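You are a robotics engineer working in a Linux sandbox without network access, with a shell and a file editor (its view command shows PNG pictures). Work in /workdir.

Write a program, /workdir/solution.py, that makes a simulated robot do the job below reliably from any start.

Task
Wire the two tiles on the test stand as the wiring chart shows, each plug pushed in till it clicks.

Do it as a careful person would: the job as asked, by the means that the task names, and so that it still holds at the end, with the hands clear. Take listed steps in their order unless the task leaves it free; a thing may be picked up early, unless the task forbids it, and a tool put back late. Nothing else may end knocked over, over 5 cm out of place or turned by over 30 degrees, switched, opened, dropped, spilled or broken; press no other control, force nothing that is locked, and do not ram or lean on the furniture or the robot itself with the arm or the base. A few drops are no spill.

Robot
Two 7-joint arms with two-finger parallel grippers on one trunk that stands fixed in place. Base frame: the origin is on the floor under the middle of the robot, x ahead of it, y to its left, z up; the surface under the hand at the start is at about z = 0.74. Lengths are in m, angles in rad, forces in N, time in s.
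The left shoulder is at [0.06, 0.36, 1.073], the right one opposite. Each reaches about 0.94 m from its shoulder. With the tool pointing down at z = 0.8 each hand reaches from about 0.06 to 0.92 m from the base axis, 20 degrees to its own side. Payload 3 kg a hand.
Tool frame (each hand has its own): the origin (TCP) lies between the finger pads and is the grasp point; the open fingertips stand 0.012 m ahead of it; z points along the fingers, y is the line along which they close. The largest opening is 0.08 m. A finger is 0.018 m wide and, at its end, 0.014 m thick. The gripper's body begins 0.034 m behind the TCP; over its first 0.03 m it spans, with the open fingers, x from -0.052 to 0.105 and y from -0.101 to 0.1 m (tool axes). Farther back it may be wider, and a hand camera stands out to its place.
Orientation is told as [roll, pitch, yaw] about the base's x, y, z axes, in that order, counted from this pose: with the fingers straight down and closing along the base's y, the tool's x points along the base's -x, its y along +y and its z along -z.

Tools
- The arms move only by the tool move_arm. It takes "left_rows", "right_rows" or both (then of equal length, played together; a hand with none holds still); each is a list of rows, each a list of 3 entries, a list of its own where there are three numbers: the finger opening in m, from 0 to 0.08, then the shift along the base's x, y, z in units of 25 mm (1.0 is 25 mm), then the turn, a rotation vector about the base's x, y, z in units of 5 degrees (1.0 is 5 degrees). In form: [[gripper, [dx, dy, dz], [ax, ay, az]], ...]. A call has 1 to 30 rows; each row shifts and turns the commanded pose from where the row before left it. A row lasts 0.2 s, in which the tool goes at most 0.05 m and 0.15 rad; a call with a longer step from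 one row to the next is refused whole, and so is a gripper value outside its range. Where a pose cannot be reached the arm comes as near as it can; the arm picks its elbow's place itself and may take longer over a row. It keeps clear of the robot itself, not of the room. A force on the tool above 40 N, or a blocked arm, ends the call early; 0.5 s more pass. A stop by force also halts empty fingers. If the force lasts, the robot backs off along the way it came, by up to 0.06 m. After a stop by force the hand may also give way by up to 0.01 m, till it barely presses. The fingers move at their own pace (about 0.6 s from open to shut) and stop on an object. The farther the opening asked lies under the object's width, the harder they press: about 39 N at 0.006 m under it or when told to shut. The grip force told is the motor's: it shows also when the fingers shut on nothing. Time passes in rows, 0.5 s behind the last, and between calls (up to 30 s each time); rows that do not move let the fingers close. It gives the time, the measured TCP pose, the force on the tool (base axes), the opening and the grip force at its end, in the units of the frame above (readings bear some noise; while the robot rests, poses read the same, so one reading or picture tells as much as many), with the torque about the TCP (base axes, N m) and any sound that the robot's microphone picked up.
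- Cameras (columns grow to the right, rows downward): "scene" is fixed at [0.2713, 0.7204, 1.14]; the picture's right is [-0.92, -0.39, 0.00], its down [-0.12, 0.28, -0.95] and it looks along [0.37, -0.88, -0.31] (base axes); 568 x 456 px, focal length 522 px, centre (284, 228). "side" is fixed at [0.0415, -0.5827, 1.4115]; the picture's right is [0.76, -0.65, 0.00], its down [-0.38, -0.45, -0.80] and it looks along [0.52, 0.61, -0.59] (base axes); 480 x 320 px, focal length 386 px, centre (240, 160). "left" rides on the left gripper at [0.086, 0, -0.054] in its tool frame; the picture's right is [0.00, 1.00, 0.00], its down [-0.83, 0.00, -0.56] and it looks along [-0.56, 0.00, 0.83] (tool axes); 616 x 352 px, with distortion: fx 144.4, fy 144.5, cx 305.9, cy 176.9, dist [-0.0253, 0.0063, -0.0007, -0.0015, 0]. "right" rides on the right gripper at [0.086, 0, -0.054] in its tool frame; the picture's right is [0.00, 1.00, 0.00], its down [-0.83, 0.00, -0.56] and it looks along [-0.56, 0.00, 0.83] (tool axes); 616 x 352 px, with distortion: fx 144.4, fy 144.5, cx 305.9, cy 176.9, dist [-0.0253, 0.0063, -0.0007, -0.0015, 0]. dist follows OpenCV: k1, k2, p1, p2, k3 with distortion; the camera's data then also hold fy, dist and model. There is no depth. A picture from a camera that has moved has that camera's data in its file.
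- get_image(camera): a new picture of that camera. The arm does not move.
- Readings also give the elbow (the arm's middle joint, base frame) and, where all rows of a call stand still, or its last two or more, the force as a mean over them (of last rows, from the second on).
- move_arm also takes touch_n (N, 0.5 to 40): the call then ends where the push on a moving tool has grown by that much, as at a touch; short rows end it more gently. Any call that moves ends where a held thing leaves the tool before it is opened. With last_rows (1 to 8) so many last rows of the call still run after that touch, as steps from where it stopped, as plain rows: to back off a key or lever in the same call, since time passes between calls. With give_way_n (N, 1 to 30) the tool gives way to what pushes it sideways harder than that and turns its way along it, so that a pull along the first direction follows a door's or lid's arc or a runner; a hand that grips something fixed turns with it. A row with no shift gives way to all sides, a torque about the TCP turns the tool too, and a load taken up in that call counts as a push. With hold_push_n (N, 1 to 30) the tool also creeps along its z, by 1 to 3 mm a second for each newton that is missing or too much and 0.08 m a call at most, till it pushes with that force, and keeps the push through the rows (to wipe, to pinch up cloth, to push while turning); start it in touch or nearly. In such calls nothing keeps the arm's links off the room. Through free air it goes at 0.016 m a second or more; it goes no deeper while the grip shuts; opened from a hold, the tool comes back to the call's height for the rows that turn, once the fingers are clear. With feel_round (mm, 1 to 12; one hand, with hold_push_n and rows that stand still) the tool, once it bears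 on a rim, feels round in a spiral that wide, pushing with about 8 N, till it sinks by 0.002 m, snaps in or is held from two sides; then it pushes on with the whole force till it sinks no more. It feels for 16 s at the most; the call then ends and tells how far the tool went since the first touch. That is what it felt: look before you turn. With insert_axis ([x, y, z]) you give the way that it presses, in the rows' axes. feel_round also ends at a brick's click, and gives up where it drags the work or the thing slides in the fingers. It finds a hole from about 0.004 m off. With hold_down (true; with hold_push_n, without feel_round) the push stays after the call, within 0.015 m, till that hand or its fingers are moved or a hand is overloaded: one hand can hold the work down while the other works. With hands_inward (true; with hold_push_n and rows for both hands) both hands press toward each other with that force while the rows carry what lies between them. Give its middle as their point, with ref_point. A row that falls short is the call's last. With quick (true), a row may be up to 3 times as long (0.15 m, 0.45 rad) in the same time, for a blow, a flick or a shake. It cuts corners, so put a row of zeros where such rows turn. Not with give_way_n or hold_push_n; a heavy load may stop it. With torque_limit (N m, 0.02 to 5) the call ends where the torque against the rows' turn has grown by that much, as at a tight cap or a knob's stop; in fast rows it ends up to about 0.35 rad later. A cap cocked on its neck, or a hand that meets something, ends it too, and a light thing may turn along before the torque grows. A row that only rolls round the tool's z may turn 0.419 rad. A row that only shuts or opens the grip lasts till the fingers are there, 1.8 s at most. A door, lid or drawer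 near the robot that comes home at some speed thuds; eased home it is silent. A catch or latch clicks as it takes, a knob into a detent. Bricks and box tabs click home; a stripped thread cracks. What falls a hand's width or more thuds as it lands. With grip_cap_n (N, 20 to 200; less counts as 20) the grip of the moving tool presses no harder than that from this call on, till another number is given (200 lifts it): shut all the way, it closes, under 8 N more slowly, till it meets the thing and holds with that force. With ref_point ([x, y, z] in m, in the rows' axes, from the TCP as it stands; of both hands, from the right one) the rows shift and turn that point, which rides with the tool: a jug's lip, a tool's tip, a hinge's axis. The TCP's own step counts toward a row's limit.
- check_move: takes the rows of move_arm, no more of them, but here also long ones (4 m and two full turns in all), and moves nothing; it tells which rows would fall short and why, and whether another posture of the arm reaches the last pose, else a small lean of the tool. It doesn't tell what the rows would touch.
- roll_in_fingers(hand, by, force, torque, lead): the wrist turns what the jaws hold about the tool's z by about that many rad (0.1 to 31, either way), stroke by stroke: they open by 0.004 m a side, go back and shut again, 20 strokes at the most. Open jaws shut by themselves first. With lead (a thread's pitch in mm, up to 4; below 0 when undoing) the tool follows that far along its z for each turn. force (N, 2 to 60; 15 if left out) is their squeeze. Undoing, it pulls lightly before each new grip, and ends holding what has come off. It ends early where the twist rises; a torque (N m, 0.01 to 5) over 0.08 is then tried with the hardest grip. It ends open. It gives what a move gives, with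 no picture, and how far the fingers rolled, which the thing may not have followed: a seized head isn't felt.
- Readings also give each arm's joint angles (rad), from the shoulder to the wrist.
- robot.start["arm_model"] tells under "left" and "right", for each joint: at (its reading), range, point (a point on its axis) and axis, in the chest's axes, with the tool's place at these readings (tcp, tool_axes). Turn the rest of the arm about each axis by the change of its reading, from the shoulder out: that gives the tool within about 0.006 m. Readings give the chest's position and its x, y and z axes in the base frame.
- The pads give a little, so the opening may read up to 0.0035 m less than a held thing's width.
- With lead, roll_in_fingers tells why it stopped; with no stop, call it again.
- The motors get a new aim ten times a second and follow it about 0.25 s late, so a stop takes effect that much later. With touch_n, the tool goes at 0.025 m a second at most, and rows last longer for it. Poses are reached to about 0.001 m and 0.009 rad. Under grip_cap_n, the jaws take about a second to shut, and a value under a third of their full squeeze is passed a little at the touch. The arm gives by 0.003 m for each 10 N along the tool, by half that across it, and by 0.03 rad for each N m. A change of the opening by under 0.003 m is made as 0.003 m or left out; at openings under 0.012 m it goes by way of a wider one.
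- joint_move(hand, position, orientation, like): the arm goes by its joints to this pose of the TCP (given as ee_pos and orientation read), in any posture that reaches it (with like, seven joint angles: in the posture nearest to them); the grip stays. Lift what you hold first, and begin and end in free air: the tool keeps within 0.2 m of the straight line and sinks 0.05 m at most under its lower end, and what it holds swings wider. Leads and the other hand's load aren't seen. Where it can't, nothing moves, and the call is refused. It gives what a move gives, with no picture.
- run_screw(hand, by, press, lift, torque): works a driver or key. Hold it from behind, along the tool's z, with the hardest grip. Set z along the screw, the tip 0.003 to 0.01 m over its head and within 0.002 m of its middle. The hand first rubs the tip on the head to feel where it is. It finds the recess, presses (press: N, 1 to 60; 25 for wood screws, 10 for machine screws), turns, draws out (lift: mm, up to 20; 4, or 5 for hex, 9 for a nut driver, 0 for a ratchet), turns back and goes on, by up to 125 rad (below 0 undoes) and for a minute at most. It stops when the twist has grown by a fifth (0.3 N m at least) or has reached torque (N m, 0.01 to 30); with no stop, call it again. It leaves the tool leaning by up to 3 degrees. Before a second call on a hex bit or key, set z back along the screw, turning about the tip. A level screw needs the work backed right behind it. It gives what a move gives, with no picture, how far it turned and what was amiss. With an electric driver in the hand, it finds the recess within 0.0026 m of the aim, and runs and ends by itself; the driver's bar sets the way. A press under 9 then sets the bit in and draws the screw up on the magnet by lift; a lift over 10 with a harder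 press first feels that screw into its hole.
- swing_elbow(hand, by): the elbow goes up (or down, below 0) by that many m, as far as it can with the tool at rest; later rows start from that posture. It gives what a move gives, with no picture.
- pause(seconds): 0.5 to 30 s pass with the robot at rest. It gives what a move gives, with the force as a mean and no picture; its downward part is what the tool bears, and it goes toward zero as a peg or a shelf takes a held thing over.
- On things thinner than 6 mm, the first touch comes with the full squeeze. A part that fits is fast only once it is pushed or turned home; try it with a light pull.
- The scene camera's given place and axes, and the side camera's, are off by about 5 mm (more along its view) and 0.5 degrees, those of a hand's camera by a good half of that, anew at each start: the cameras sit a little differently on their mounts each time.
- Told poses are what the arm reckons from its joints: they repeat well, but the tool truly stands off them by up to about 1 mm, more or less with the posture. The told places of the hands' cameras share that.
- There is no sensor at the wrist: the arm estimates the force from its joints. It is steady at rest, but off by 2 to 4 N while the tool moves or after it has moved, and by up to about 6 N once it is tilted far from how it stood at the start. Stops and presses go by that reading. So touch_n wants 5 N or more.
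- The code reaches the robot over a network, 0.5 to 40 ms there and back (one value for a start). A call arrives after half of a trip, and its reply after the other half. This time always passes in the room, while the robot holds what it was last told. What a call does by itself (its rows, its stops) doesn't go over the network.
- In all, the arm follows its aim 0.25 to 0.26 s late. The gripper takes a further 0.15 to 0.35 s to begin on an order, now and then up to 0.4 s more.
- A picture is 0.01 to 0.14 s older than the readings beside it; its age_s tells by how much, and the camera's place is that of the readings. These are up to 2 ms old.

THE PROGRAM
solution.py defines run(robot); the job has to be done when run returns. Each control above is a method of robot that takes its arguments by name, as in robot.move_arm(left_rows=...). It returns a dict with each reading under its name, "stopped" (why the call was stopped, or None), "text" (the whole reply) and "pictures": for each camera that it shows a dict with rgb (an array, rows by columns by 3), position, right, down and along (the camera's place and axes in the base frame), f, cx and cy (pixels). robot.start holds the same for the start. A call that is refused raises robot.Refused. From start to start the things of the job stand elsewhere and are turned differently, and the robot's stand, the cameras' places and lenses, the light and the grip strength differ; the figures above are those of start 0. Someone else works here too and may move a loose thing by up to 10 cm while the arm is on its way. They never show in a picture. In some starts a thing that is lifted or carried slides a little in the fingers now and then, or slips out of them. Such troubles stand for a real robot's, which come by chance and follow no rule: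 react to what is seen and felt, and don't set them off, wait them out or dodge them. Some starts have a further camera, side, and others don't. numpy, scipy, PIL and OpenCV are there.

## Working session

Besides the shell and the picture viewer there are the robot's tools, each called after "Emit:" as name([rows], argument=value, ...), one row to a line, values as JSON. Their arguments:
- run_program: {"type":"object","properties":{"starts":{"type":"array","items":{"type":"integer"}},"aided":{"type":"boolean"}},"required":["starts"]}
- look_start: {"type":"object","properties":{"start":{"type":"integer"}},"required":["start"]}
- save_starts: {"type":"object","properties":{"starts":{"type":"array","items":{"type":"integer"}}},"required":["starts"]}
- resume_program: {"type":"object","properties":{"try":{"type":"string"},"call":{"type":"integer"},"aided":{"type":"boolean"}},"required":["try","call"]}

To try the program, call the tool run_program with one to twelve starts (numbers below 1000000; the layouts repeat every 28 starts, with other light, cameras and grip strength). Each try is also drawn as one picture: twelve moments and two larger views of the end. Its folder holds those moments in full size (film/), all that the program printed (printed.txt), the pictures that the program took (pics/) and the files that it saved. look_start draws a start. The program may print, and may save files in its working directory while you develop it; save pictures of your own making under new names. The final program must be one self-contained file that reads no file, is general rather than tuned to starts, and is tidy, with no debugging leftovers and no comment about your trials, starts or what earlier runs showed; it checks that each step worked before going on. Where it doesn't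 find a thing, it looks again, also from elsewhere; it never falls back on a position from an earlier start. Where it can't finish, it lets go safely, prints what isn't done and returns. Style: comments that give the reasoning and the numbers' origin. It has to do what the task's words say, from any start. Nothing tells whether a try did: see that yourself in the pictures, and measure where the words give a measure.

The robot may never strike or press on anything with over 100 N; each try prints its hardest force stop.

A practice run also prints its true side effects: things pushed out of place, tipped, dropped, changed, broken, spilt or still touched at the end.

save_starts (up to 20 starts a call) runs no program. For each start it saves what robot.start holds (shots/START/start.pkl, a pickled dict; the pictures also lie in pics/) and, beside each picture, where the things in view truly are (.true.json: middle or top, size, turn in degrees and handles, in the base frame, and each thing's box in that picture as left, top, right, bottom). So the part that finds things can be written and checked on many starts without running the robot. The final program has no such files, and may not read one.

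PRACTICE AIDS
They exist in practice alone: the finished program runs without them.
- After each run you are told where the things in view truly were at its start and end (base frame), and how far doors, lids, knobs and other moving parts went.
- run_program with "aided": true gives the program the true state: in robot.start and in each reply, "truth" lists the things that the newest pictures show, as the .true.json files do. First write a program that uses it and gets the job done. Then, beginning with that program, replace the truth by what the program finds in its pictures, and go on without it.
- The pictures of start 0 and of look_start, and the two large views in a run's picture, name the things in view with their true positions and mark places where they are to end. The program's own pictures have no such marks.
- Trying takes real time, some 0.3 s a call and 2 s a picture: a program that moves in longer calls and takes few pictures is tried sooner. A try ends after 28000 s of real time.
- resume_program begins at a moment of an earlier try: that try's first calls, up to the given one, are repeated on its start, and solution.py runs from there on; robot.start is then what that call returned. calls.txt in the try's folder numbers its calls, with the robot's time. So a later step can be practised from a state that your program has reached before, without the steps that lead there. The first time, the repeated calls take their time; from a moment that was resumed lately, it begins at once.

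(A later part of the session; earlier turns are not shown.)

View /workdir/v/m.png

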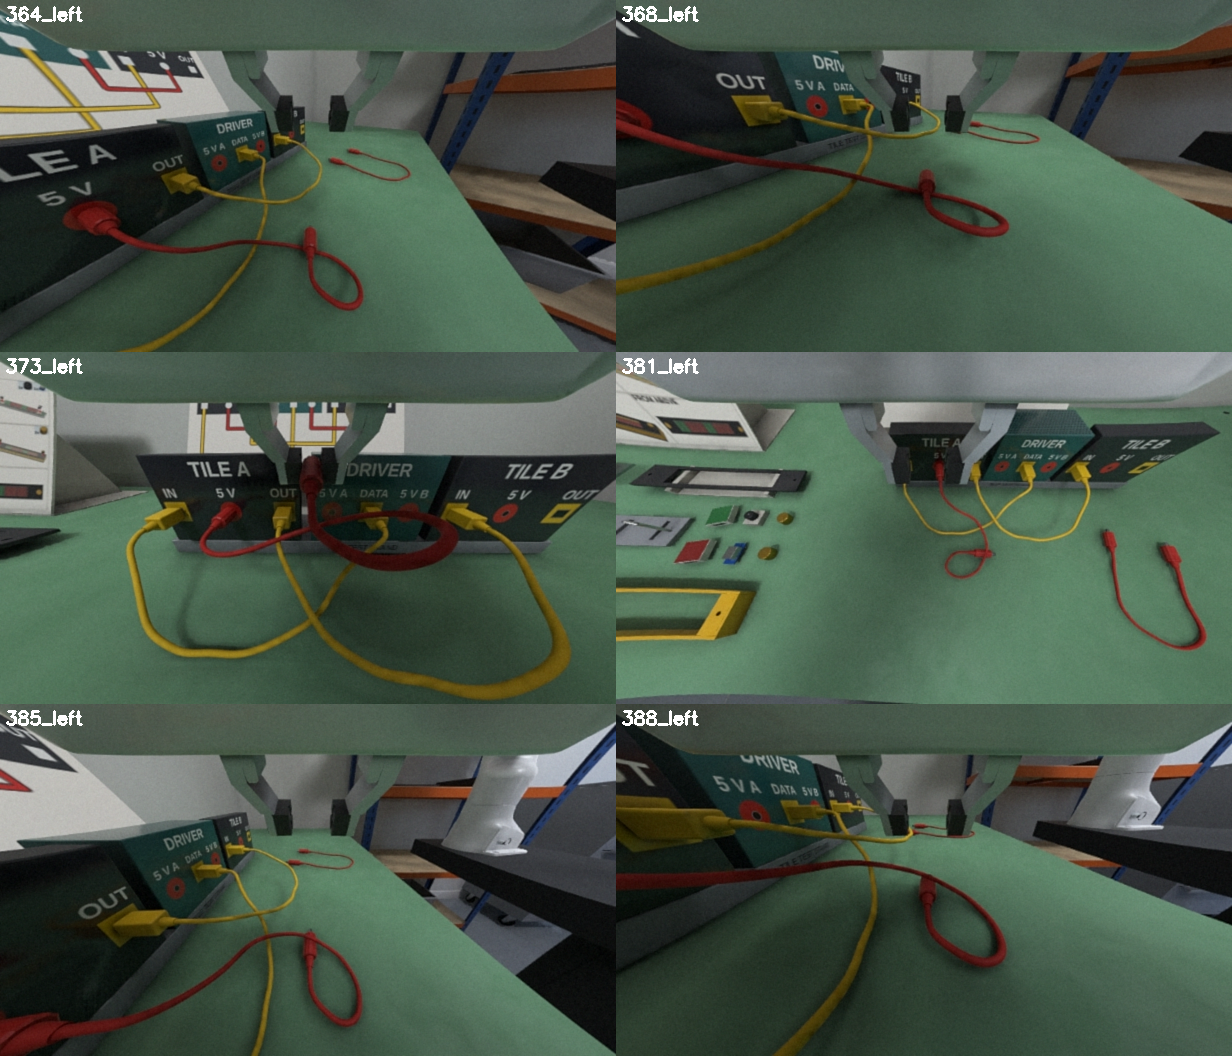

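```bash
cd /workdir && cp final.py solution.py && cmp final.py solution.py && cp final.py old/final034.py
```

```text
(no output)
```

Emit:
run_program(starts=[168,169,170,171,172,173,174,175,176,177,178,179])

```text
start 168: the program ran to its end; ended at 536 s after 364 calls; force stops 0; side effects: none; picture: runs/034_start168/film.png
truly, at the start (base frame, m): power lead middle [0.429, 0.149, 0.743]; power plug middle [0.491, 0.235, 0.747], turned -63.0 degrees; power plug middle [0.535, 0.149, 0.747], turned -63.0 degrees; data lead middle [0.515, 0.081, 0.743]; data plug middle [0.609, 0.141, 0.747], turned -88.0 degrees; data plug middle [0.612, 0.045, 0.747], turned -88.0 degrees; data lead middle [0.504, -0.097, 0.743]; data plug middle [0.604, -0.056, 0.747], turned -94.0 degrees; data plug middle [0.597, -0.152, 0.747], turned -94.0 degrees; power lead middle [0.516, -0.362, 0.743]; power plug middle [0.585, -0.282, 0.747], turned -68.0 degrees; power plug middle [0.621, -0.371, 0.747], turned -68.0 degrees; thumb nut middle [0.52, 0.418, 0.747], turned -90.0 degrees; thumb nut middle [0.59, 0.418, 0.747], turned -90.0 degrees; tile test stand middle [0.731, -0.058, 0.801], turned -97.0 degrees; buzzer middle [0.59, 0.48, 0.753], turned -90.0 degrees
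truly, at the end (base frame, m): power lead middle [0.609, 0.051, 0.789]; power plug middle [0.679, -0.006, 0.802], turned -100.0 degrees; power plug middle [0.694, 0.107, 0.802], turned -95.0 degrees; data lead middle [0.612, 0.067, 0.785]; data plug middle [0.704, 0.169, 0.802], turned -95.0 degrees; data plug middle [0.676, -0.05, 0.802], turned -100.0 degrees; data lead middle [0.592, -0.04, 0.785]; data plug middle [0.688, 0.046, 0.802], turned -96.0 degrees; data plug middle [0.663, -0.147, 0.802], turned -99.0 degrees; power lead middle [0.589, -0.128, 0.784]; power plug middle [0.654, -0.209, 0.802], turned -98.0 degrees; power plug middle [0.669, -0.094, 0.802], turned -97.0 degrees; thumb nut middle [0.52, 0.418, 0.747], turned -90.0 degrees; controller card middle [0.518, 0.48, 0.747], turned -90.0 degrees; buzzer middle [0.59, 0.48, 0.753], turned -90.0 degrees; thumb nut middle [0.59, 0.418, 0.747], turned -90.0 degrees
All four leads clicked home.

start 169: the program ran to its end; ended at 599 s after 404 calls; force stops 0; side effects: none; picture: runs/034_start169/film.png
truly, at the start (base frame, m): power lead middle [0.525, 0.283, 0.743]; power plug middle [0.631, 0.283, 0.747], turned -117.0 degrees; power plug middle [0.588, 0.198, 0.747], turned -117.0 degrees; data lead middle [0.449, -0.023, 0.744]; data plug middle [0.554, 0.003, 0.747], turned -102.0 degrees; data plug middle [0.533, -0.091, 0.747], turned -103.0 degrees; data lead middle [0.5, -0.08, 0.743]; data plug middle [0.606, -0.062, 0.747], turned -107.0 degrees; data plug middle [0.579, -0.154, 0.747], turned -107.0 degrees; power lead middle [0.501, -0.25, 0.743]; power plug middle [0.607, -0.262, 0.747], turned -123.0 degrees; power plug middle [0.554, -0.342,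 0.747], turned -123.0 degrees; tile test stand middle [0.742, -0.008, 0.801], turned -83.0 degrees; thumb nut middle [0.59, 0.418, 0.747], turned -90.0 degrees; wiring chart middle [0.929, -0.03, 0.898], turned -90.0 degrees; thumb nut middle [0.52, 0.418, 0.747], turned -90.0 degrees
truly, at the end (base frame, m): power lead middle [0.595, 0.082, 0.79]; power plug middle [0.68, 0.03, 0.802], turned -86.0 degrees; power plug middle [0.668, 0.143, 0.802], turned -81.0 degrees; data lead middle [0.597, 0.086, 0.784]; data plug middle [0.662, 0.205, 0.802], turned -81.0 degrees; data plug middle [0.687, -0.014, 0.802], turned -86.0 degrees; data lead middle [0.603, -0.023, 0.786]; data plug middle [0.677, 0.082, 0.802], turned -82.0 degrees; data plug middle [0.698, -0.111, 0.802], turned -86.0 degrees; power lead middle [0.62, -0.109, 0.786]; power plug middle [0.703, -0.173, 0.802], turned -85.0 degrees; power plug middle [0.69, -0.059, 0.802], turned -83.0 degrees; thumb nut middle [0.52, 0.418, 0.747], turned -90.0 degrees; controller card middle [0.518, 0.48, 0.747], turned -90.0 degrees; buzzer middle [0.59, 0.48, 0.753], turned -90.0 degrees; thumb nut middle [0.59, 0.418, 0.747], turned -90.0 degrees
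All four leads clicked home.

start 170: the program ran to its end; ended at 636 s after 422 calls; force stops 0; side effects: none; picture: runs/034_start170/film.png
truly, at the start (base frame, m): power lead middle [0.432, 0.231, 0.743]; power plug middle [0.49, 0.32, 0.747], turned -60.0 degrees; power plug middle [0.538, 0.237, 0.747], turned -60.0 degrees; data lead middle [0.474, 0.104, 0.743]; data plug middle [0.571, 0.15, 0.747], turned -91.0 degrees; data plug middle [0.57, 0.054, 0.747], turned -91.0 degrees; data lead middle [0.4, 0.02, 0.744]; data plug middle [0.496, 0.07, 0.747], turned -89.0 degrees; data plug middle [0.497, -0.026, 0.747], turned -89.0 degrees; power lead middle [0.592, -0.31, 0.743]; power plug middle [0.68, -0.252, 0.747], turned -83.0 degrees; power plug middle [0.691, -0.347, 0.747], turned -83.0 degrees; tile test stand middle [0.68, 0.042, 0.801], turned -85.0 degrees
truly, at the end (base frame, m): power lead middle [0.536, 0.129, 0.789]; power plug middle [0.618, 0.081, 0.802], turned -87.0 degrees; power plug middle [0.609, 0.195, 0.802], turned -83.0 degrees; data lead middle [0.538, 0.141, 0.781]; data plug middle [0.605, 0.258, 0.802], turned -83.0 degrees; data plug middle [0.625, 0.038, 0.802], turned -87.0 degrees; data lead middle [0.541, 0.03, 0.784]; data plug middle [0.616, 0.134, 0.802], turned -84.0 degrees; data plug middle [0.634, -0.06, 0.802], turned -86.0 degrees; power lead middle [0.557, -0.076, 0.788]; power plug middle [0.638, -0.122, 0.802], turned -86.0 degrees; power plug middle [0.627, -0.007, 0.802], turned -84.0 degrees; thumb nut middle [0.47, 0.468, 0.747], turned -90.0 degrees; thumb nut middle [0.54, 0.468, 0.747], turned -90.0 degrees; controller card middle [0.468, 0.53, 0.747], turned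 -90.0 degrees; buzzer middle [0.54, 0.53, 0.753], turned -90.0 degrees
All four leads clicked home.

start 171: the program ran to its end; ended at 737 s after 498 calls; force stops 0; side effects: none; picture: runs/034_start171/film.png
truly, at the start (base frame, m): power lead middle [0.535, 0.086, 0.744]; power plug middle [0.625, 0.144, 0.747], turned -83.0 degrees; power plug middle [0.634, 0.048, 0.747], turned -83.0 degrees; data lead middle [0.608, 0.081, 0.743]; data plug middle [0.7, 0.138, 0.747], turned -85.0 degrees; data plug middle [0.709, 0.042, 0.747], turned -85.0 degrees; data lead middle [0.603, -0.106, 0.743]; data plug middle [0.699, -0.061, 0.747], turned -92.0 degrees; data plug middle [0.7, -0.157, 0.747], turned -92.0 degrees; power lead middle [0.608, -0.141, 0.744]; power plug middle [0.71, -0.111, 0.747], turned -99.0 degrees; power plug middle [0.692, -0.205, 0.747], turned -102.0 degrees; tile test stand middle [0.811, -0.065, 0.801], turned -91.0 degrees; thumb nut middle [0.62, 0.418, 0.747], turned -90.0 degrees; thumb nut middle [0.69, 0.418, 0.747], turned -90.0 degrees; wiring chart middle [1.0, 0.015, 0.898], turned -85.0 degrees
truly, at the end (base frame, m): power lead middle [0.665, 0.043, 0.783]; power plug middle [0.757, 0.097, 0.802], turned -91.0 degrees; power plug middle [0.755, -0.019, 0.802], turned -91.0 degrees; data lead middle [0.684, 0.05, 0.777]; data plug middle [0.761, 0.158, 0.802], turned -90.0 degrees; data plug middle [0.756, -0.063, 0.802], turned -93.0 degrees; data lead middle [0.673, -0.063, 0.782]; data plug middle [0.758, 0.034, 0.802], turned -90.0 degrees; data plug middle [0.754, -0.161, 0.802], turned -92.0 degrees; power lead middle [0.66, -0.165, 0.785]; power plug middle [0.752, -0.107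, 0.802], turned -91.0 degrees; power plug middle [0.751, -0.223, 0.802], turned -91.0 degrees; thumb nut middle [0.62, 0.418, 0.747], turned -90.0 degrees; controller card middle [0.618, 0.48, 0.747], turned -90.0 degrees; sign surround middle [0.53, 0.585, 0.752], turned -90.0 degrees; red dot matrix block middle [0.618, 0.545, 0.747], turned -80.0 degrees
All four leads clicked home.

start 172: the program ran to its end; ended at 740 s after 483 calls; force stops 0; side effects: none; picture: runs/034_start172/film.png
truly, at the start (base frame, m): power lead middle [0.694, 0.325, 0.743]; power plug middle [0.8, 0.329, 0.747], turned -115.0 degrees; power plug middle [0.76, 0.242, 0.747], turned -115.0 degrees; data lead middle [0.622, 0.031, 0.743]; data plug middle [0.711, 0.071, 0.747], turned -83.0 degrees; data plug middle [0.722, -0.025, 0.747], turned -83.0 degrees; data lead middle [0.551, -0.069, 0.743]; data plug middle [0.649, -0.025, 0.747], turned -92.0 degrees; data plug middle [0.645, -0.121, 0.747], turned -92.0 degrees; power lead middle [0.571, -0.229, 0.743]; power plug middle [0.674, -0.205, 0.747], turned -104.0 degrees; power plug middle [0.652, -0.298, 0.747], turned -104.0 degrees; thumb nut middle [0.62, 0.418, 0.747], turned -90.0 degrees; thumb nut middle [0.69, 0.418, 0.747], turned -90.0 degrees; controller card middle [0.618, 0.48, 0.747], turned -90.0 degrees
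truly, at the end (base frame, m): power lead middle [0.737, 0.022, 0.802]; power plug middle [0.782, -0.005, 0.802], turned -85.0 degrees; power plug middle [0.782, 0.111, 0.802], turned -88.0 degrees; data lead middle [0.707, 0.069, 0.782]; data plug middle [0.782, 0.173, 0.802], turned -87.0 degrees; data plug middle [0.785, -0.048, 0.802], turned -91.0 degrees; data lead middle [0.701, -0.049, 0.782]; data plug middle [0.783, 0.049, 0.802], turned -87.0 degrees; data plug middle [0.787, -0.146, 0.802], turned -91.0 degrees; power lead middle [0.708, -0.14, 0.788]; power plug middle [0.786, -0.208, 0.802], turned -91.0 degrees; power plug middle [0.784, -0.093, 0.802], turned -88.0 degrees; thumb nut middle [0.62, 0.418, 0.747], turned -90.0 degrees; controller card middle [0.618, 0.48, 0.747], turned -90.0 degrees; sign surround middle [0.53, 0.585, 0.752], turned -90.0 degrees; red dot matrix block middle [0.618, 0.545, 0.747], turned -80.0 degrees
tile A 5V - driver 5V A: the plug is not where it was seen
tile A 5V - driver 5V A: the plug sits askew in the fingers
All four leads clicked home.

start 173: the program ran to its end; ended at 542 s after 370 calls; force stops 0; side effects: none; picture: runs/034_start173/film.png
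truly, at the start (base frame, m): power lead middle [0.614, 0.253, 0.743]; power plug middle [0.712, 0.293, 0.747], turned -95.0 degrees; power plug middle [0.704, 0.197, 0.747], turned -95.0 degrees; data lead middle [0.497, 0.021, 0.743]; data plug middle [0.599, 0.056, 0.747], turned -97.0 degrees; data plug middle [0.587, -0.039, 0.747], turned -97.0 degrees; data lead middle [0.527, -0.16, 0.743]; data plug middle [0.604, -0.086, 0.747], turned -72.0 degrees; data plug middle [0.633, -0.177, 0.747], turned -72.0 degrees; power lead middle [0.461, -0.295, 0.743]; power plug middle [0.562, -0.264, 0.747], turned -100.0 degrees; power plug middle [0.545, -0.359, 0.747], turned -100.0 degrees; tile test stand middle [0.756, -0.078, 0.801], turned -91.0 degrees; thumb nut middle [0.59, 0.368, 0.747], turned -90.0 degrees; thumb nut middle [0.52, 0.368, 0.747], turned -90.0 degrees
truly, at the end (base frame, m): power lead middle [0.622, 0.026, 0.789]; power plug middle [0.7, -0.032, 0.802], turned -93.0 degrees; power plug middle [0.702, 0.082, 0.802], turned -89.0 degrees; data lead middle [0.625, 0.035, 0.784]; data plug middle [0.706, 0.144, 0.802], turned -90.0 degrees; data plug middle [0.701, -0.077, 0.802], turned -93.0 degrees; data lead middle [0.617, -0.074, 0.784]; data plug middle [0.703, 0.02, 0.802], turned -90.0 degrees; data plug middle [0.699, -0.175, 0.802], turned -92.0 degrees; power lead middle [0.619, -0.165, 0.789]; power plug middle [0.694, -0.236, 0.802], turned -93.0 degrees; power plug middle [0.698, -0.121, 0.802], turned -91.0 degrees; controller card middle [0.518, 0.43, 0.747], turned -90.0 degrees; thumb nut middle [0.52, 0.368, 0.747], turned -90.0 degrees; red dot matrix block middle [0.518, 0.495, 0.747], turned -80.0 degrees; buzzer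 middle [0.59, 0.43, 0.753], turned -90.0 degrees
All four leads clicked home.

start 174: the program ran to its end; ended at 576 s after 385 calls; force stops 0; side effects: none; picture: runs/034_start174/film.png
truly, at the start (base frame, m): power lead middle [0.539, 0.267, 0.743]; power plug middle [0.608, 0.348, 0.747], turned -67.0 degrees; power plug middle [0.645, 0.259, 0.747], turned -67.0 degrees; data lead middle [0.57, 0.005, 0.744]; data plug middle [0.672, 0.04, 0.747], turned -97.0 degrees; data plug middle [0.66, -0.056, 0.747], turned -98.0 degrees; data lead middle [0.569, -0.065, 0.743]; data plug middle [0.665, -0.017, 0.747], turned -90.0 degrees; data plug middle [0.665, -0.113, 0.747], turned -90.0 degrees; power lead middle [0.524, -0.259, 0.743]; power plug middle [0.61, -0.196, 0.747], turned -81.0 degrees; power plug middle [0.626, -0.291, 0.747], turned -81.0 degrees; thumb nut middle [0.57, 0.468, 0.747], turned -90.0 degrees; thumb nut middle [0.64, 0.468, 0.747], turned -90.0 degrees; controller card middle [0.568, 0.53, 0.747], turned -90.0 degrees; buzzer middle [0.64, 0.53, 0.753], turned -90.0 degrees
truly, at the end (base frame, m): power lead middle [0.65, 0.173, 0.788]; power plug middle [0.723, 0.118, 0.802], turned -97.0 degrees; power plug middle [0.732, 0.232, 0.802], turned -92.0 degrees; data lead middle [0.661, 0.191, 0.782]; data plug middle [0.722, 0.074, 0.802], turned -97.0 degrees; data plug middle [0.739, 0.294, 0.802], turned -93.0 degrees; data lead middle [0.651, 0.081, 0.777]; data plug middle [0.714, -0.024, 0.802], turned -96.0 degrees; data plug middle [0.73, 0.17, 0.802], turned -93.0 degrees; power lead middle [0.637, -0.009, 0.787]; power plug middle [0.707, -0.085, 0.802], turned -96.0 degrees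; power plug middle [0.717, 0.029, 0.802], turned -94.0 degrees; thumb nut middle [0.57, 0.468, 0.747], turned -90.0 degrees; controller card middle [0.568, 0.53, 0.747], turned -90.0 degrees; thumb nut middle [0.64, 0.468, 0.747], turned -90.0 degrees; buzzer middle [0.64, 0.53, 0.753], turned -90.0 degrees
All four leads clicked home.

start 175: the program ran to its end; ended at 539 s after 371 calls; force stops 0; side effects: none; picture: runs/034_start175/film.png
truly, at the start (base frame, m): power lead middle [0.387, 0.152, 0.743]; power plug middle [0.467, 0.222, 0.747], turned -76.0 degrees; power plug middle [0.491, 0.129, 0.747], turned -76.0 degrees; data lead middle [0.468, -0.006, 0.743]; data plug middle [0.563, 0.045, 0.747], turned -88.0 degrees; data plug middle [0.566, -0.051, 0.747], turned -88.0 degrees; data lead middle [0.44, -0.143, 0.743]; data plug middle [0.541, -0.106, 0.747], turned -96.0 degrees; data plug middle [0.531, -0.201, 0.747], turned -96.0 degrees; power lead middle [0.441, -0.315, 0.743]; power plug middle [0.547, -0.314, 0.747], turned -117.0 degrees; power plug middle [0.504, -0.4, 0.747], turned -117.0 degrees; tile test stand middle [0.681, -0.067, 0.801], turned -89.0 degrees; thumb nut middle [0.54, 0.368, 0.747], turned -90.0 degrees; thumb nut middle [0.47, 0.368, 0.747], turned -90.0 degrees
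truly, at the end (base frame, m): power lead middle [0.544, 0.026, 0.789]; power plug middle [0.622, -0.024, 0.802], turned -91.0 degrees; power plug middle [0.621, 0.091, 0.802], turned -87.0 degrees; data lead middle [0.545, 0.041, 0.785]; data plug middle [0.621, 0.153, 0.802], turned -87.0 degrees; data plug middle [0.626, -0.068, 0.802], turned -91.0 degrees; data lead middle [0.541, -0.069, 0.786]; data plug middle [0.624, 0.029, 0.802], turned -88.0 degrees; data plug middle [0.628, -0.166, 0.802], turned -91.0 degrees; power lead middle [0.55, -0.159, 0.785]; power plug middle [0.627, -0.228, 0.802], turned -90.0 degrees; power plug middle [0.625, -0.113, 0.802], turned -89.0 degrees; controller card middle [0.468, 0.43, 0.747], turned -90.0 degrees; buzzer middle [0.54, 0.43, 0.753], turned -90.0 degrees; thumb nut middle [0.47, 0.368, 0.747], turned -90.0 degrees; red dot matrix block middle [0.468, 0.495, 0.747], turned -80.0 degrees
All four leads clicked home.

start 176: the program ran to its end; ended at 555 s after 382 calls; force stops 0; side effects: none; picture: runs/034_start176/film.png
truly, at the start (base frame, m): power lead middle [0.426, 0.21, 0.743]; power plug middle [0.526, 0.247, 0.747], turned -97.0 degrees; power plug middle [0.515, 0.152, 0.747], turned -97.0 degrees; data lead middle [0.563, 0.066, 0.743]; data plug middle [0.657, 0.116, 0.747], turned -88.0 degrees; data plug middle [0.66, 0.02, 0.747], turned -88.0 degrees; data lead middle [0.539, -0.078, 0.743]; data plug middle [0.647, -0.08, 0.747], turned -118.0 degrees; data plug middle [0.602, -0.166, 0.747], turned -118.0 degrees; power lead middle [0.478, -0.265, 0.743]; power plug middle [0.573, -0.217, 0.747], turned -90.0 degrees; power plug middle [0.573, -0.313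, 0.747], turned -90.0 degrees; tile test stand middle [0.75, -0.071, 0.801], turned -91.0 degrees; thumb nut middle [0.52, 0.418, 0.747], turned -90.0 degrees
truly, at the end (base frame, m): power lead middle [0.616, 0.031, 0.791]; power plug middle [0.694, -0.025, 0.802], turned -94.0 degrees; power plug middle [0.696, 0.09, 0.802], turned -89.0 degrees; data lead middle [0.62, 0.043, 0.783]; data plug middle [0.7, 0.152, 0.802], turned -89.0 degrees; data plug middle [0.695, -0.069, 0.802], turned -93.0 degrees; data lead middle [0.61, -0.066, 0.784]; data plug middle [0.697, 0.028, 0.802], turned -90.0 degrees; data plug middle [0.692, -0.167, 0.802], turned -94.0 degrees; power lead middle [0.613, -0.157, 0.789]; power plug middle [0.688, -0.229, 0.802], turned -93.0 degrees; power plug middle [0.691, -0.114, 0.802], turned -91.0 degrees; thumb nut middle [0.52, 0.418, 0.747], turned -90.0 degrees; controller card middle [0.518, 0.48, 0.747], turned -90.0 degrees; buzzer middle [0.59, 0.48, 0.753], turned -90.0 degrees; thumb nut middle [0.59, 0.418, 0.747], turned -90.0 degrees
All four leads clicked home.

start 177: the program ran to its end; ended at 534 s after 365 calls; force stops 0; side effects: none; picture: runs/034_start177/film.png
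truly, at the start (base frame, m): power lead middle [0.522, 0.281, 0.743]; power plug middle [0.628, 0.28, 0.747], turned -118.0 degrees; power plug middle [0.584, 0.195, 0.747], turned -117.0 degrees; data lead middle [0.574, 0.082, 0.743]; data plug middle [0.661, 0.145, 0.747], turned -81.0 degrees; data plug middle [0.676, 0.05, 0.747], turned -81.0 degrees; data lead middle [0.545, -0.126, 0.743]; data plug middle [0.619, -0.048, 0.747], turned -70.0 degrees; data plug middle [0.652, -0.138, 0.747], turned -70.0 degrees; power lead middle [0.519, -0.233, 0.743]; power plug middle [0.621, -0.206, 0.747], turned -102.0 degrees; power plug middle [0.601, -0.3, 0.747], turned -102.0 degrees; tile test stand middle [0.794, -0.005, 0.801], turned -85.0 degrees
truly, at the end (base frame, m): power lead middle [0.651, 0.084, 0.788]; power plug middle [0.733, 0.035, 0.802], turned -87.0 degrees; power plug middle [0.724, 0.149, 0.802], turned -83.0 degrees; data lead middle [0.652, 0.095, 0.785]; data plug middle [0.721, 0.211, 0.802], turned -83.0 degrees; data plug middle [0.739, -0.009, 0.802], turned -87.0 degrees; data lead middle [0.655, -0.015, 0.784]; data plug middle [0.731, 0.087, 0.802], turned -84.0 degrees; data plug middle [0.747, -0.107, 0.802], turned -87.0 degrees; power lead middle [0.668, -0.105, 0.789]; power plug middle [0.75, -0.169, 0.802], turned -87.0 degrees; power plug middle [0.741, -0.054, 0.802], turned -85.0 degrees; thumb nut middle [0.57, 0.468, 0.747], turned -90.0 degrees; controller card middle [0.568, 0.53, 0.747], turned -90.0 degrees; thumb nut middle [0.64, 0.468, 0.747], turned -90.0 degrees; buzzer middle [0.64, 0.53, 0.753], turned -90.0 degrees
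All four leads clicked home.

start 178: the program ran to its end; ended at 569 s after 387 calls; force stops 0; side effects: none; picture: runs/034_start178/film.png
truly, at the start (base frame, m): power lead middle [0.542, 0.247, 0.743]; power plug middle [0.612, 0.328, 0.747], turned -68.0 degrees; power plug middle [0.648, 0.239, 0.747], turned -68.0 degrees; data lead middle [0.556, 0.086, 0.743]; data plug middle [0.644, 0.148, 0.747], turned -81.0 degrees; data plug middle [0.659, 0.053, 0.747], turned -81.0 degrees; data lead middle [0.575, -0.096, 0.743]; data plug middle [0.67, -0.047, 0.747], turned -89.0 degrees; data plug middle [0.672, -0.143, 0.747], turned -89.0 degrees; power lead middle [0.634, -0.297, 0.743]; power plug middle [0.727, -0.246, 0.747], turned -88.0 degrees; power plug middle [0.731, -0.341, 0.747], turned -88.0 degrees
truly, at the end (base frame, m): power lead middle [0.653, 0.144, 0.789]; power plug middle [0.736, 0.098, 0.802], turned -87.0 degrees; power plug middle [0.725, 0.212, 0.802], turned -82.0 degrees; data lead middle [0.653, 0.157, 0.786]; data plug middle [0.722, 0.274, 0.802], turned -83.0 degrees; data plug middle [0.742, 0.054, 0.802], turned -87.0 degrees; data lead middle [0.671, 0.05, 0.777]; data plug middle [0.751, -0.043, 0.802], turned -86.0 degrees; data plug middle [0.733, 0.151, 0.802], turned -84.0 degrees; power lead middle [0.673, -0.042, 0.787]; power plug middle [0.754, -0.105, 0.802], turned -86.0 degrees; power plug middle [0.744, 0.01, 0.802], turned -85.0 degrees; thumb nut middle [0.57, 0.468, 0.747], turned -90.0 degrees; controller card middle [0.568, 0.53, 0.747], turned -90.0 degrees; thumb nut middle [0.64, 0.468, 0.747], turned -90.0 degrees; buzzer middle [0.64, 0.53, 0.753], turned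 -90.0 degrees
All four leads clicked home.

start 179: the program ran to its end; ended at 613 s after 410 calls; force stops 0; side effects: none; picture: runs/034_start179/film.png
truly, at the start (base frame, m): power lead middle [0.581, 0.353, 0.743]; power plug middle [0.687, 0.35, 0.747], turned -118.0 degrees; power plug middle [0.642, 0.266, 0.747], turned -118.0 degrees; data lead middle [0.519, 0.102, 0.743]; data plug middle [0.627, 0.101, 0.747], turned -117.0 degrees; data plug middle [0.583, 0.015, 0.747], turned -117.0 degrees; data lead middle [0.578, -0.045, 0.743]; data plug middle [0.69, -0.038, 0.747], turned -118.0 degrees; data plug middle [0.645, -0.123, 0.747], turned -118.0 degrees; power lead middle [0.509, -0.178, 0.743]; power plug middle [0.614, -0.194, 0.747], turned -126.0 degrees; power plug middle [0.558, -0.272, 0.747], turned -126.0 degrees; tile test stand middle [0.786, 0.014, 0.801], turned -87.0 degrees; thumb nut middle [0.57, 0.468, 0.747], turned -90.0 degrees; thumb nut middle [0.64, 0.468, 0.747], turned -90.0 degrees
truly, at the end (base frame, m): power lead middle [0.683, 0.076, 0.801]; power plug middle [0.727, 0.056, 0.802], turned -86.0 degrees; power plug middle [0.721, 0.171, 0.802], turned -86.0 degrees; data lead middle [0.647, 0.118, 0.784]; data plug middle [0.72, 0.233, 0.802], turned -85.0 degrees; data plug middle [0.731, 0.012, 0.802], turned -89.0 degrees; data lead middle [0.647, 0.002, 0.785]; data plug middle [0.726, 0.109, 0.802], turned -86.0 degrees; data plug middle [0.736, -0.086, 0.802], turned -88.0 degrees; power lead middle [0.658, -0.079, 0.786]; power plug middle [0.737, -0.148, 0.802], turned -89.0 degrees; power plug middle [0.73, -0.033, 0.802], turned -87.0 degrees; thumb nut middle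 [0.57, 0.468, 0.747], turned -90.0 degrees; controller card middle [0.568, 0.53, 0.747], turned -90.0 degrees; thumb nut middle [0.64, 0.468, 0.747], turned -90.0 degrees; buzzer middle [0.64, 0.53, 0.753], turned -90.0 degrees
All four leads clicked home.
```

Emit:
run_program(starts=[180,181,182,183,184,185,186,187])

```text
start 180: the program ran to its end; ended at 624 s after 428 calls; force stops 0; side effects: none; picture: runs/035_start180/film.png
truly, at the start (base frame, m): power lead middle [0.541, 0.116, 0.743]; power plug middle [0.609, 0.198, 0.747], turned -67.0 degrees; power plug middle [0.647, 0.11, 0.747], turned -67.0 degrees; data lead middle [0.636, 0.181, 0.743]; data plug middle [0.735, 0.223, 0.747], turned -93.0 degrees; data plug middle [0.729, 0.128, 0.747], turned -93.0 degrees; data lead middle [0.619, -0.064, 0.743]; data plug middle [0.704, 0.003, 0.747], turned -78.0 degrees; data plug middle [0.724, -0.091, 0.747], turned -78.0 degrees; power lead middle [0.706, -0.3, 0.743]; power plug middle [0.8, -0.251, 0.747], turned -89.0 degrees; power plug middle [0.802, -0.347, 0.747], turned -89.0 degrees; thumb nut middle [0.62, 0.468, 0.747], turned -90.0 degrees; thumb nut middle [0.69, 0.468, 0.747], turned -90.0 degrees
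truly, at the end (base frame, m): power lead middle [0.678, 0.15, 0.785]; power plug middle [0.769, 0.208, 0.802], turned -89.0 degrees; power plug middle [0.771, 0.093, 0.802], turned -89.0 degrees; data lead middle [0.694, 0.159, 0.783]; data plug middle [0.77, 0.27, 0.802], turned -87.0 degrees; data plug middle [0.774, 0.049, 0.802], turned -91.0 degrees; data lead middle [0.689, 0.047, 0.784]; data plug middle [0.772, 0.146, 0.802], turned -88.0 degrees; data plug middle [0.775, -0.049, 0.802], turned -91.0 degrees; power lead middle [0.696, -0.046, 0.788]; power plug middle [0.774, -0.111, 0.802], turned -90.0 degrees; power plug middle [0.772, 0.005, 0.802], turned -90.0 degrees; thumb nut middle [0.62, 0.468, 0.747], turned -90.0 degrees; controller card middle [0.618, 0.53, 0.747], turned -90.0 degrees; sign surround middle [0.53, 0.635, 0.752], turned -90.0 degrees; thumb nut middle [0.69, 0.468, 0.747], turned -90.0 degrees
All four leads clicked home.

start 181: the program ran to its end; ended at 546 s after 373 calls; force stops 0; side effects: none; picture: runs/035_start181/film.png
truly, at the start (base frame, m): power lead middle [0.52, 0.184, 0.743]; power plug middle [0.619, 0.222, 0.747], turned -96.0 degrees; power plug middle [0.609, 0.126, 0.747], turned -96.0 degrees; data lead middle [0.531, 0.054, 0.743]; data plug middle [0.639, 0.05, 0.747], turned -119.0 degrees; data plug middle [0.593, -0.034, 0.747], turned -119.0 degrees; data lead middle [0.537, -0.182, 0.743]; data plug middle [0.629, -0.14, 0.747], turned -86.0 degrees; data plug middle [0.637, -0.236, 0.747], turned -85.0 degrees; power lead middle [0.474, -0.29, 0.743]; power plug middle [0.568, -0.242, 0.747], turned -90.0 degrees; power plug middle [0.569, -0.338, 0.747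], turned -90.0 degrees; thumb nut middle [0.57, 0.368, 0.747], turned -90.0 degrees; tile test stand middle [0.78, -0.129, 0.801], turned -83.0 degrees; thumb nut middle [0.64, 0.368, 0.747], turned -90.0 degrees
truly, at the end (base frame, m): power lead middle [0.631, -0.043, 0.789]; power plug middle [0.717, -0.092, 0.802], turned -85.0 degrees; power plug middle [0.703, 0.021, 0.801], turned -80.0 degrees; data lead middle [0.633, -0.035, 0.785]; data plug middle [0.697, 0.083, 0.802], turned -81.0 degrees; data plug middle [0.725, -0.136, 0.802], turned -85.0 degrees; data lead middle [0.641, -0.139, 0.784]; data plug middle [0.713, -0.039, 0.802], turned -82.0 degrees; data plug middle [0.737, -0.233, 0.802], turned -84.0 degrees; power lead middle [0.644, -0.251, 0.786]; power plug middle [0.728, -0.18, 0.802], turned -82.0 degrees; power plug middle [0.742, -0.295, 0.802], turned -83.0 degrees; controller card middle [0.568, 0.43, 0.747], turned -90.0 degrees; sign surround middle [0.48, 0.535, 0.752], turned -90.0 degrees; thumb nut middle [0.57, 0.368, 0.747], turned -90.0 degrees; red dot matrix block middle [0.568, 0.495, 0.747], turned -80.0 degrees
All four leads clicked home.

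start 182: the program ran to its end; ended at 574 s after 383 calls; force stops 0; side effects: none; picture: runs/035_start182/film.png
truly, at the start (base frame, m): power lead middle [0.48, 0.23, 0.743]; power plug middle [0.558, 0.302, 0.747], turned -74.0 degrees; power plug middle [0.585, 0.21, 0.747], turned -74.0 degrees; data lead middle [0.49, 0.109, 0.743]; data plug middle [0.594, 0.138, 0.747], turned -101.0 degrees; data plug middle [0.576, 0.043, 0.747], turned -101.0 degrees; data lead middle [0.511, -0.083, 0.743]; data plug middle [0.604, -0.03, 0.747], turned -87.0 degrees; data plug middle [0.61, -0.126, 0.747], turned -87.0 degrees; power lead middle [0.558, -0.353, 0.743]; power plug middle [0.611, -0.261, 0.747], turned -57.0 degrees; power plug middle [0.664, -0.341, 0.747], turned -57.0 degrees; tile test stand middle [0.71, 0.069, 0.801], turned -89.0 degrees; wiring chart middle [0.879, 0.02, 0.898], turned -90.0 degrees
truly, at the end (base frame, m): power lead middle [0.572, 0.17, 0.791]; power plug middle [0.652, 0.113, 0.802], turned -91.0 degrees; power plug middle [0.65, 0.228, 0.802], turned -87.0 degrees; data lead middle [0.574, 0.177, 0.784]; data plug middle [0.65, 0.289, 0.802], turned -86.0 degrees; data plug middle [0.655, 0.069, 0.802], turned -91.0 degrees; data lead middle [0.582, 0.07, 0.779]; data plug middle [0.657, -0.029, 0.802], turned -91.0 degrees; data plug middle [0.653, 0.166, 0.802], turned -88.0 degrees; power lead middle [0.578, -0.026, 0.787]; power plug middle [0.656, -0.091, 0.802], turned -91.0 degrees; power plug middle [0.654, 0.024, 0.803], turned -90.0 degrees; thumb nut middle [0.47, 0.468, 0.747], turned -90.0 degrees; thumb nut middle [0.54, 0.468, 0.747], turned -90.0 degrees; controller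 card middle [0.468, 0.53, 0.747], turned -90.0 degrees; buzzer middle [0.54, 0.53, 0.753], turned -90.0 degrees
All four leads clicked home.

start 183: the program ran to its end; ended at 575 s after 385 calls; force stops 0; side effects: none; picture: runs/035_start183/film.png
truly, at the start (base frame, m): power lead middle [0.493, 0.216, 0.743]; power plug middle [0.581, 0.275, 0.747], turned -83.0 degrees; power plug middle [0.592, 0.179, 0.747], turned -83.0 degrees; data lead middle [0.512, 0.089, 0.743]; data plug middle [0.618, 0.11, 0.747], turned -105.0 degrees; data plug middle [0.593, 0.018, 0.747], turned -105.0 degrees; data lead middle [0.57, -0.036, 0.743]; data plug middle [0.674, -0.005, 0.747], turned -93.0 degrees; data plug middle [0.657, -0.095, 0.747], turned -102.0 degrees; power lead middle [0.556, -0.144, 0.743]; power plug middle [0.662, -0.158, 0.747], turned -120.0 degrees; power plug middle [0.61, -0.235, 0.747], turned -124.0 degrees; thumb nut middle [0.57, 0.468, 0.747], turned -90.0 degrees; thumb nut middle [0.64, 0.468, 0.747], turned -90.0 degrees; controller card middle [0.568, 0.53, 0.747], turned -90.0 degrees; buzzer middle [0.64, 0.53, 0.753], turned -90.0 degrees
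truly, at the end (base frame, m): power lead middle [0.64, 0.149, 0.79]; power plug middle [0.723, 0.105, 0.802], turned -85.0 degrees; power plug middle [0.711, 0.22, 0.802], turned -83.0 degrees; data lead middle [0.639, 0.162, 0.784]; data plug middle [0.705, 0.281, 0.802], turned -81.0 degrees; data plug middle [0.73, 0.062, 0.802], turned -86.0 degrees; data lead middle [0.646, 0.053, 0.785]; data plug middle [0.719, 0.158, 0.802], turned -83.0 degrees; data plug middle [0.741, -0.035, 0.802], turned -86.0 degrees; power lead middle [0.662, -0.036, 0.789]; power plug middle [0.746, -0.098, 0.802], turned -85.0 degrees; power plug middle [0.732, 0.017, 0.803], turned -85.0 degrees; thumb nut middle [0.57, 0.468, 0.747], turned -90.0 degrees; controller card middle [0.568, 0.53, 0.747], turned -90.0 degrees; thumb nut middle [0.64, 0.468, 0.747], turned -90.0 degrees; buzzer middle [0.64, 0.53, 0.753], turned -90.0 degrees
All four leads clicked home.

start 184: the program ran to its end; ended at 1482 s after 934 calls; force stops 0; side effects: none; picture: runs/035_start184/film.png
truly, at the start (base frame, m): power lead middle [0.651, 0.275, 0.743]; power plug middle [0.757, 0.275, 0.747], turned -117.0 degrees; power plug middle [0.714, 0.189, 0.747], turned -117.0 degrees; data lead middle [0.574, 0.004, 0.744]; data plug middle [0.656, 0.078, 0.747], turned -67.0 degrees; data plug middle [0.677, -0.013, 0.747], turned -73.0 degrees; data lead middle [0.592, -0.099, 0.743]; data plug middle [0.696, -0.082, 0.747], turned -107.0 degrees; data plug middle [0.671, -0.174, 0.747], turned -108.0 degrees; power lead middle [0.516, -0.261, 0.743]; power plug middle [0.596, -0.193, 0.747], turned -76.0 degrees; power plug middle [0.619, -0.286, 0.747],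 turned -76.0 degrees
truly, at the end (base frame, m): power lead middle [0.707, 0.064, 0.803]; power plug middle [0.753, 0.026, 0.802], turned -89.0 degrees; power plug middle [0.754, 0.142, 0.802], turned -90.0 degrees; data lead middle [0.678, 0.094, 0.783]; data plug middle [0.757, 0.204, 0.802], turned -88.0 degrees; data plug middle [0.755, -0.017, 0.802], turned -92.0 degrees; data lead middle [0.683, -0.014, 0.778]; data plug middle [0.754, -0.115, 0.802], turned -92.0 degrees; data plug middle [0.756, 0.08, 0.802], turned -90.0 degrees; power lead middle [0.676, -0.105, 0.786]; power plug middle [0.751, -0.177, 0.802], turned -92.0 degrees; power plug middle [0.752, -0.061, 0.802], turned -90.0 degrees; thumb nut middle [0.62, 0.418, 0.747], turned -90.0 degrees; controller card middle [0.618, 0.48, 0.747], turned -90.0 degrees; sign surround middle [0.53, 0.585, 0.752], turned -90.0 degrees; red dot matrix block middle [0.618, 0.545, 0.747], turned -80.0 degrees
tile A 5V - driver 5V A: the fingers missed the cord
tile A 5V - driver 5V A: the fingers missed the cord
tile A 5V - driver 5V A: no red lead was found
tile A 5V - driver 5V A: the fingers missed the cord
tile A 5V - driver 5V A: no red lead was found
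tile A 5V - driver 5V A: the fingers missed the cord
tile A 5V - driver 5V A: no red lead was found
tile A 5V - driver 5V A: no red lead was found
tile A 5V - driver 5V A: no red lead was found
tile A 5V - driver 5V A: the plug is not where it was seen
tile A 5V - driver 5V A: no red lead was found
tile A 5V - driver 5V A: no red lead was found
tile A 5V - driver 5V A: no red lead was found
tile A 5V - driver 5V A: the plug is not where it was seen
tile A 5V - driver 5V A: no red lead was found
tile A 5V - driver 5V A: no red lead was found
tile A 5V - driver 5V A: no red lead was found
tile A 5V - driver 5V A: no red lead was found
All four leads clicked home.

start 185: the program ran to its end; ended at 535 s after 367 calls; force stops 1, the hardest at 40 N; side effects: none; picture: runs/035_start185/film.png
truly, at the start (base frame, m): power lead middle [0.482, 0.16, 0.743]; power plug middle [0.571, 0.217, 0.747], turned -84.0 degrees; power plug middle [0.581, 0.122, 0.747], turned -84.0 degrees; data lead middle [0.565, 0.0, 0.744]; data plug middle [0.67, 0.025, 0.747], turned -103.0 degrees; data plug middle [0.648, -0.069, 0.747], turned -103.0 degrees; data lead middle [0.558, -0.068, 0.743]; data plug middle [0.656, -0.023, 0.747], turned -92.0 degrees; data plug middle [0.653, -0.119, 0.747], turned -91.0 degrees; power lead middle [0.531, -0.192, 0.743]; power plug middle [0.637, -0.189, 0.747], turned -115.0 degrees; power plug middle [0.597, -0.276, 0.747], turned -115.0 degrees; thumb nut middle [0.57, 0.468, 0.747], turned -90.0 degrees; thumb nut middle [0.64, 0.468, 0.747], turned -90.0 degrees; controller card middle [0.568, 0.53, 0.747], turned -90.0 degrees; buzzer middle [0.64, 0.53, 0.753], turned -90.0 degrees
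truly, at the end (base frame, m): power lead middle [0.62, 0.118, 0.786]; power plug middle [0.711, 0.175, 0.802], turned -89.0 degrees; power plug middle [0.713, 0.059, 0.802], turned -89.0 degrees; data lead middle [0.645, 0.127, 0.78]; data plug middle [0.716, 0.016, 0.802], turned -91.0 degrees; data plug middle [0.712, 0.237, 0.802], turned -87.0 degrees; data lead middle [0.632, 0.015, 0.783]; data plug middle [0.714, 0.113, 0.802], turned -88.0 degrees; data plug middle [0.717, -0.082, 0.802], turned -91.0 degrees; power lead middle [0.638, -0.075, 0.788]; power plug middle [0.716, -0.144, 0.802], turned -91.0 degrees; power plug middle [0.714, -0.029, 0.802], turned -89.0 degrees; thumb nut middle [0.57, 0.468, 0.747], turned -90.0 degrees; controller card middle [0.568, 0.53, 0.747], turned -90.0 degrees; thumb nut middle [0.64, 0.468, 0.747], turned -90.0 degrees; buzzer middle [0.64, 0.53, 0.753], turned -90.0 degrees
All four leads clicked home.

start 186: the program ran to its end; ended at 620 s after 411 calls; force stops 1, the hardest at 40 N; side effects: none; picture: runs/035_start186/film.png
truly, at the start (base frame, m): power lead middle [0.483, 0.108, 0.744]; power plug middle [0.571, 0.167, 0.747], turned -81.0 degrees; power plug middle [0.583, 0.073, 0.747], turned -85.0 degrees; data lead middle [0.547, 0.098, 0.743]; data plug middle [0.652, 0.115, 0.747], turned -107.0 degrees; data plug middle [0.626, 0.023, 0.747], turned -105.0 degrees; data lead middle [0.567, -0.091, 0.743]; data plug middle [0.655, -0.028, 0.747], turned -81.0 degrees; data plug middle [0.67, -0.123, 0.747], turned -81.0 degrees; power lead middle [0.451, -0.127, 0.743]; power plug middle [0.557, -0.125, 0.747], turned -116.0 degrees; power plug middle [0.515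, -0.212, 0.747], turned -116.0 degrees; tile test stand middle [0.781, 0.013, 0.801], turned -95.0 degrees; thumb nut middle [0.57, 0.418, 0.747], turned -90.0 degrees; thumb nut middle [0.64, 0.418, 0.747], turned -90.0 degrees; controller card middle [0.568, 0.48, 0.747], turned -90.0 degrees
truly, at the end (base frame, m): power lead middle [0.656, 0.136, 0.789]; power plug middle [0.728, 0.063, 0.802], turned -98.0 degrees; power plug middle [0.739, 0.177, 0.802], turned -94.0 degrees; data lead middle [0.662, 0.136, 0.779]; data plug middle [0.747, 0.239, 0.802], turned -94.0 degrees; data plug middle [0.726, 0.019, 0.802], turned -98.0 degrees; data lead middle [0.644, 0.024, 0.78]; data plug middle [0.735, 0.115, 0.802], turned -93.0 degrees; data plug middle [0.717, -0.079, 0.802], turned -96.0 degrees; power lead middle [0.623, -0.077, 0.784]; power plug middle [0.72, -0.025, 0.802], turned -95.0 degrees; power plug middle [0.709, -0.141, 0.802], turned -95.0 degrees; thumb nut middle [0.57, 0.418, 0.747], turned -90.0 degrees; controller card middle [0.568, 0.48, 0.747], turned -90.0 degrees; sign surround middle [0.48, 0.585, 0.752], turned -90.0 degrees; red dot matrix block middle [0.568, 0.545, 0.747], turned -80.0 degrees
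All four leads clicked home.

start 187: the program ran to its end; ended at 596 s after 405 calls; force stops 0; side effects: none; picture: runs/035_start187/film.png
truly, at the start (base frame, m): power lead middle [0.571, 0.284, 0.743]; power plug middle [0.664, 0.335, 0.747], turned -88.0 degrees; power plug middle [0.668, 0.239, 0.747], turned -88.0 degrees; data lead middle [0.505, 0.09, 0.743]; data plug middle [0.612, 0.101, 0.747], turned -111.0 degrees; data plug middle [0.578, 0.011, 0.747], turned -111.0 degrees; data lead middle [0.581, -0.077, 0.743]; data plug middle [0.68, -0.035, 0.747], turned -93.0 degrees; data plug middle [0.674, -0.131, 0.747], turned -93.0 degrees; power lead middle [0.479, -0.178, 0.743]; power plug middle [0.582, -0.153, 0.747], turned -103.0 degrees; power plug middle [0.561, -0.246, 0.747], turned -103.0 degrees; thumb nut middle [0.57, 0.468, 0.747], turned -90.0 degrees; thumb nut middle [0.64, 0.468, 0.747], turned -90.0 degrees; buzzer middle [0.64, 0.53, 0.753], turned -90.0 degrees; controller card middle [0.568, 0.53, 0.747], turned -90.0 degrees
truly, at the end (base frame, m): power lead middle [0.636, 0.109, 0.789]; power plug middle [0.717, 0.052, 0.802], turned -90.0 degrees; power plug middle [0.713, 0.167, 0.802], turned -85.0 degrees; data lead middle [0.639, 0.116, 0.783]; data plug middle [0.714, 0.229, 0.802], turned -86.0 degrees; data plug middle [0.721, 0.008, 0.802], turned -90.0 degrees; data lead middle [0.637, 0.006, 0.783]; data plug middle [0.718, 0.105, 0.802], turned -86.0 degrees; data plug middle [0.724, -0.09, 0.802], turned -89.0 degrees; power lead middle [0.645, -0.085, 0.788]; power plug middle [0.723, -0.152, 0.802], turned -90.0 degrees; power plug middle [0.721, -0.036, 0.802],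 turned -88.0 degrees; thumb nut middle [0.57, 0.468, 0.747], turned -90.0 degrees; controller card middle [0.568, 0.53, 0.747], turned -90.0 degrees; thumb nut middle [0.64, 0.468, 0.747], turned -90.0 degrees; buzzer middle [0.64, 0.53, 0.753], turned -90.0 degrees
All four leads clicked home.
```

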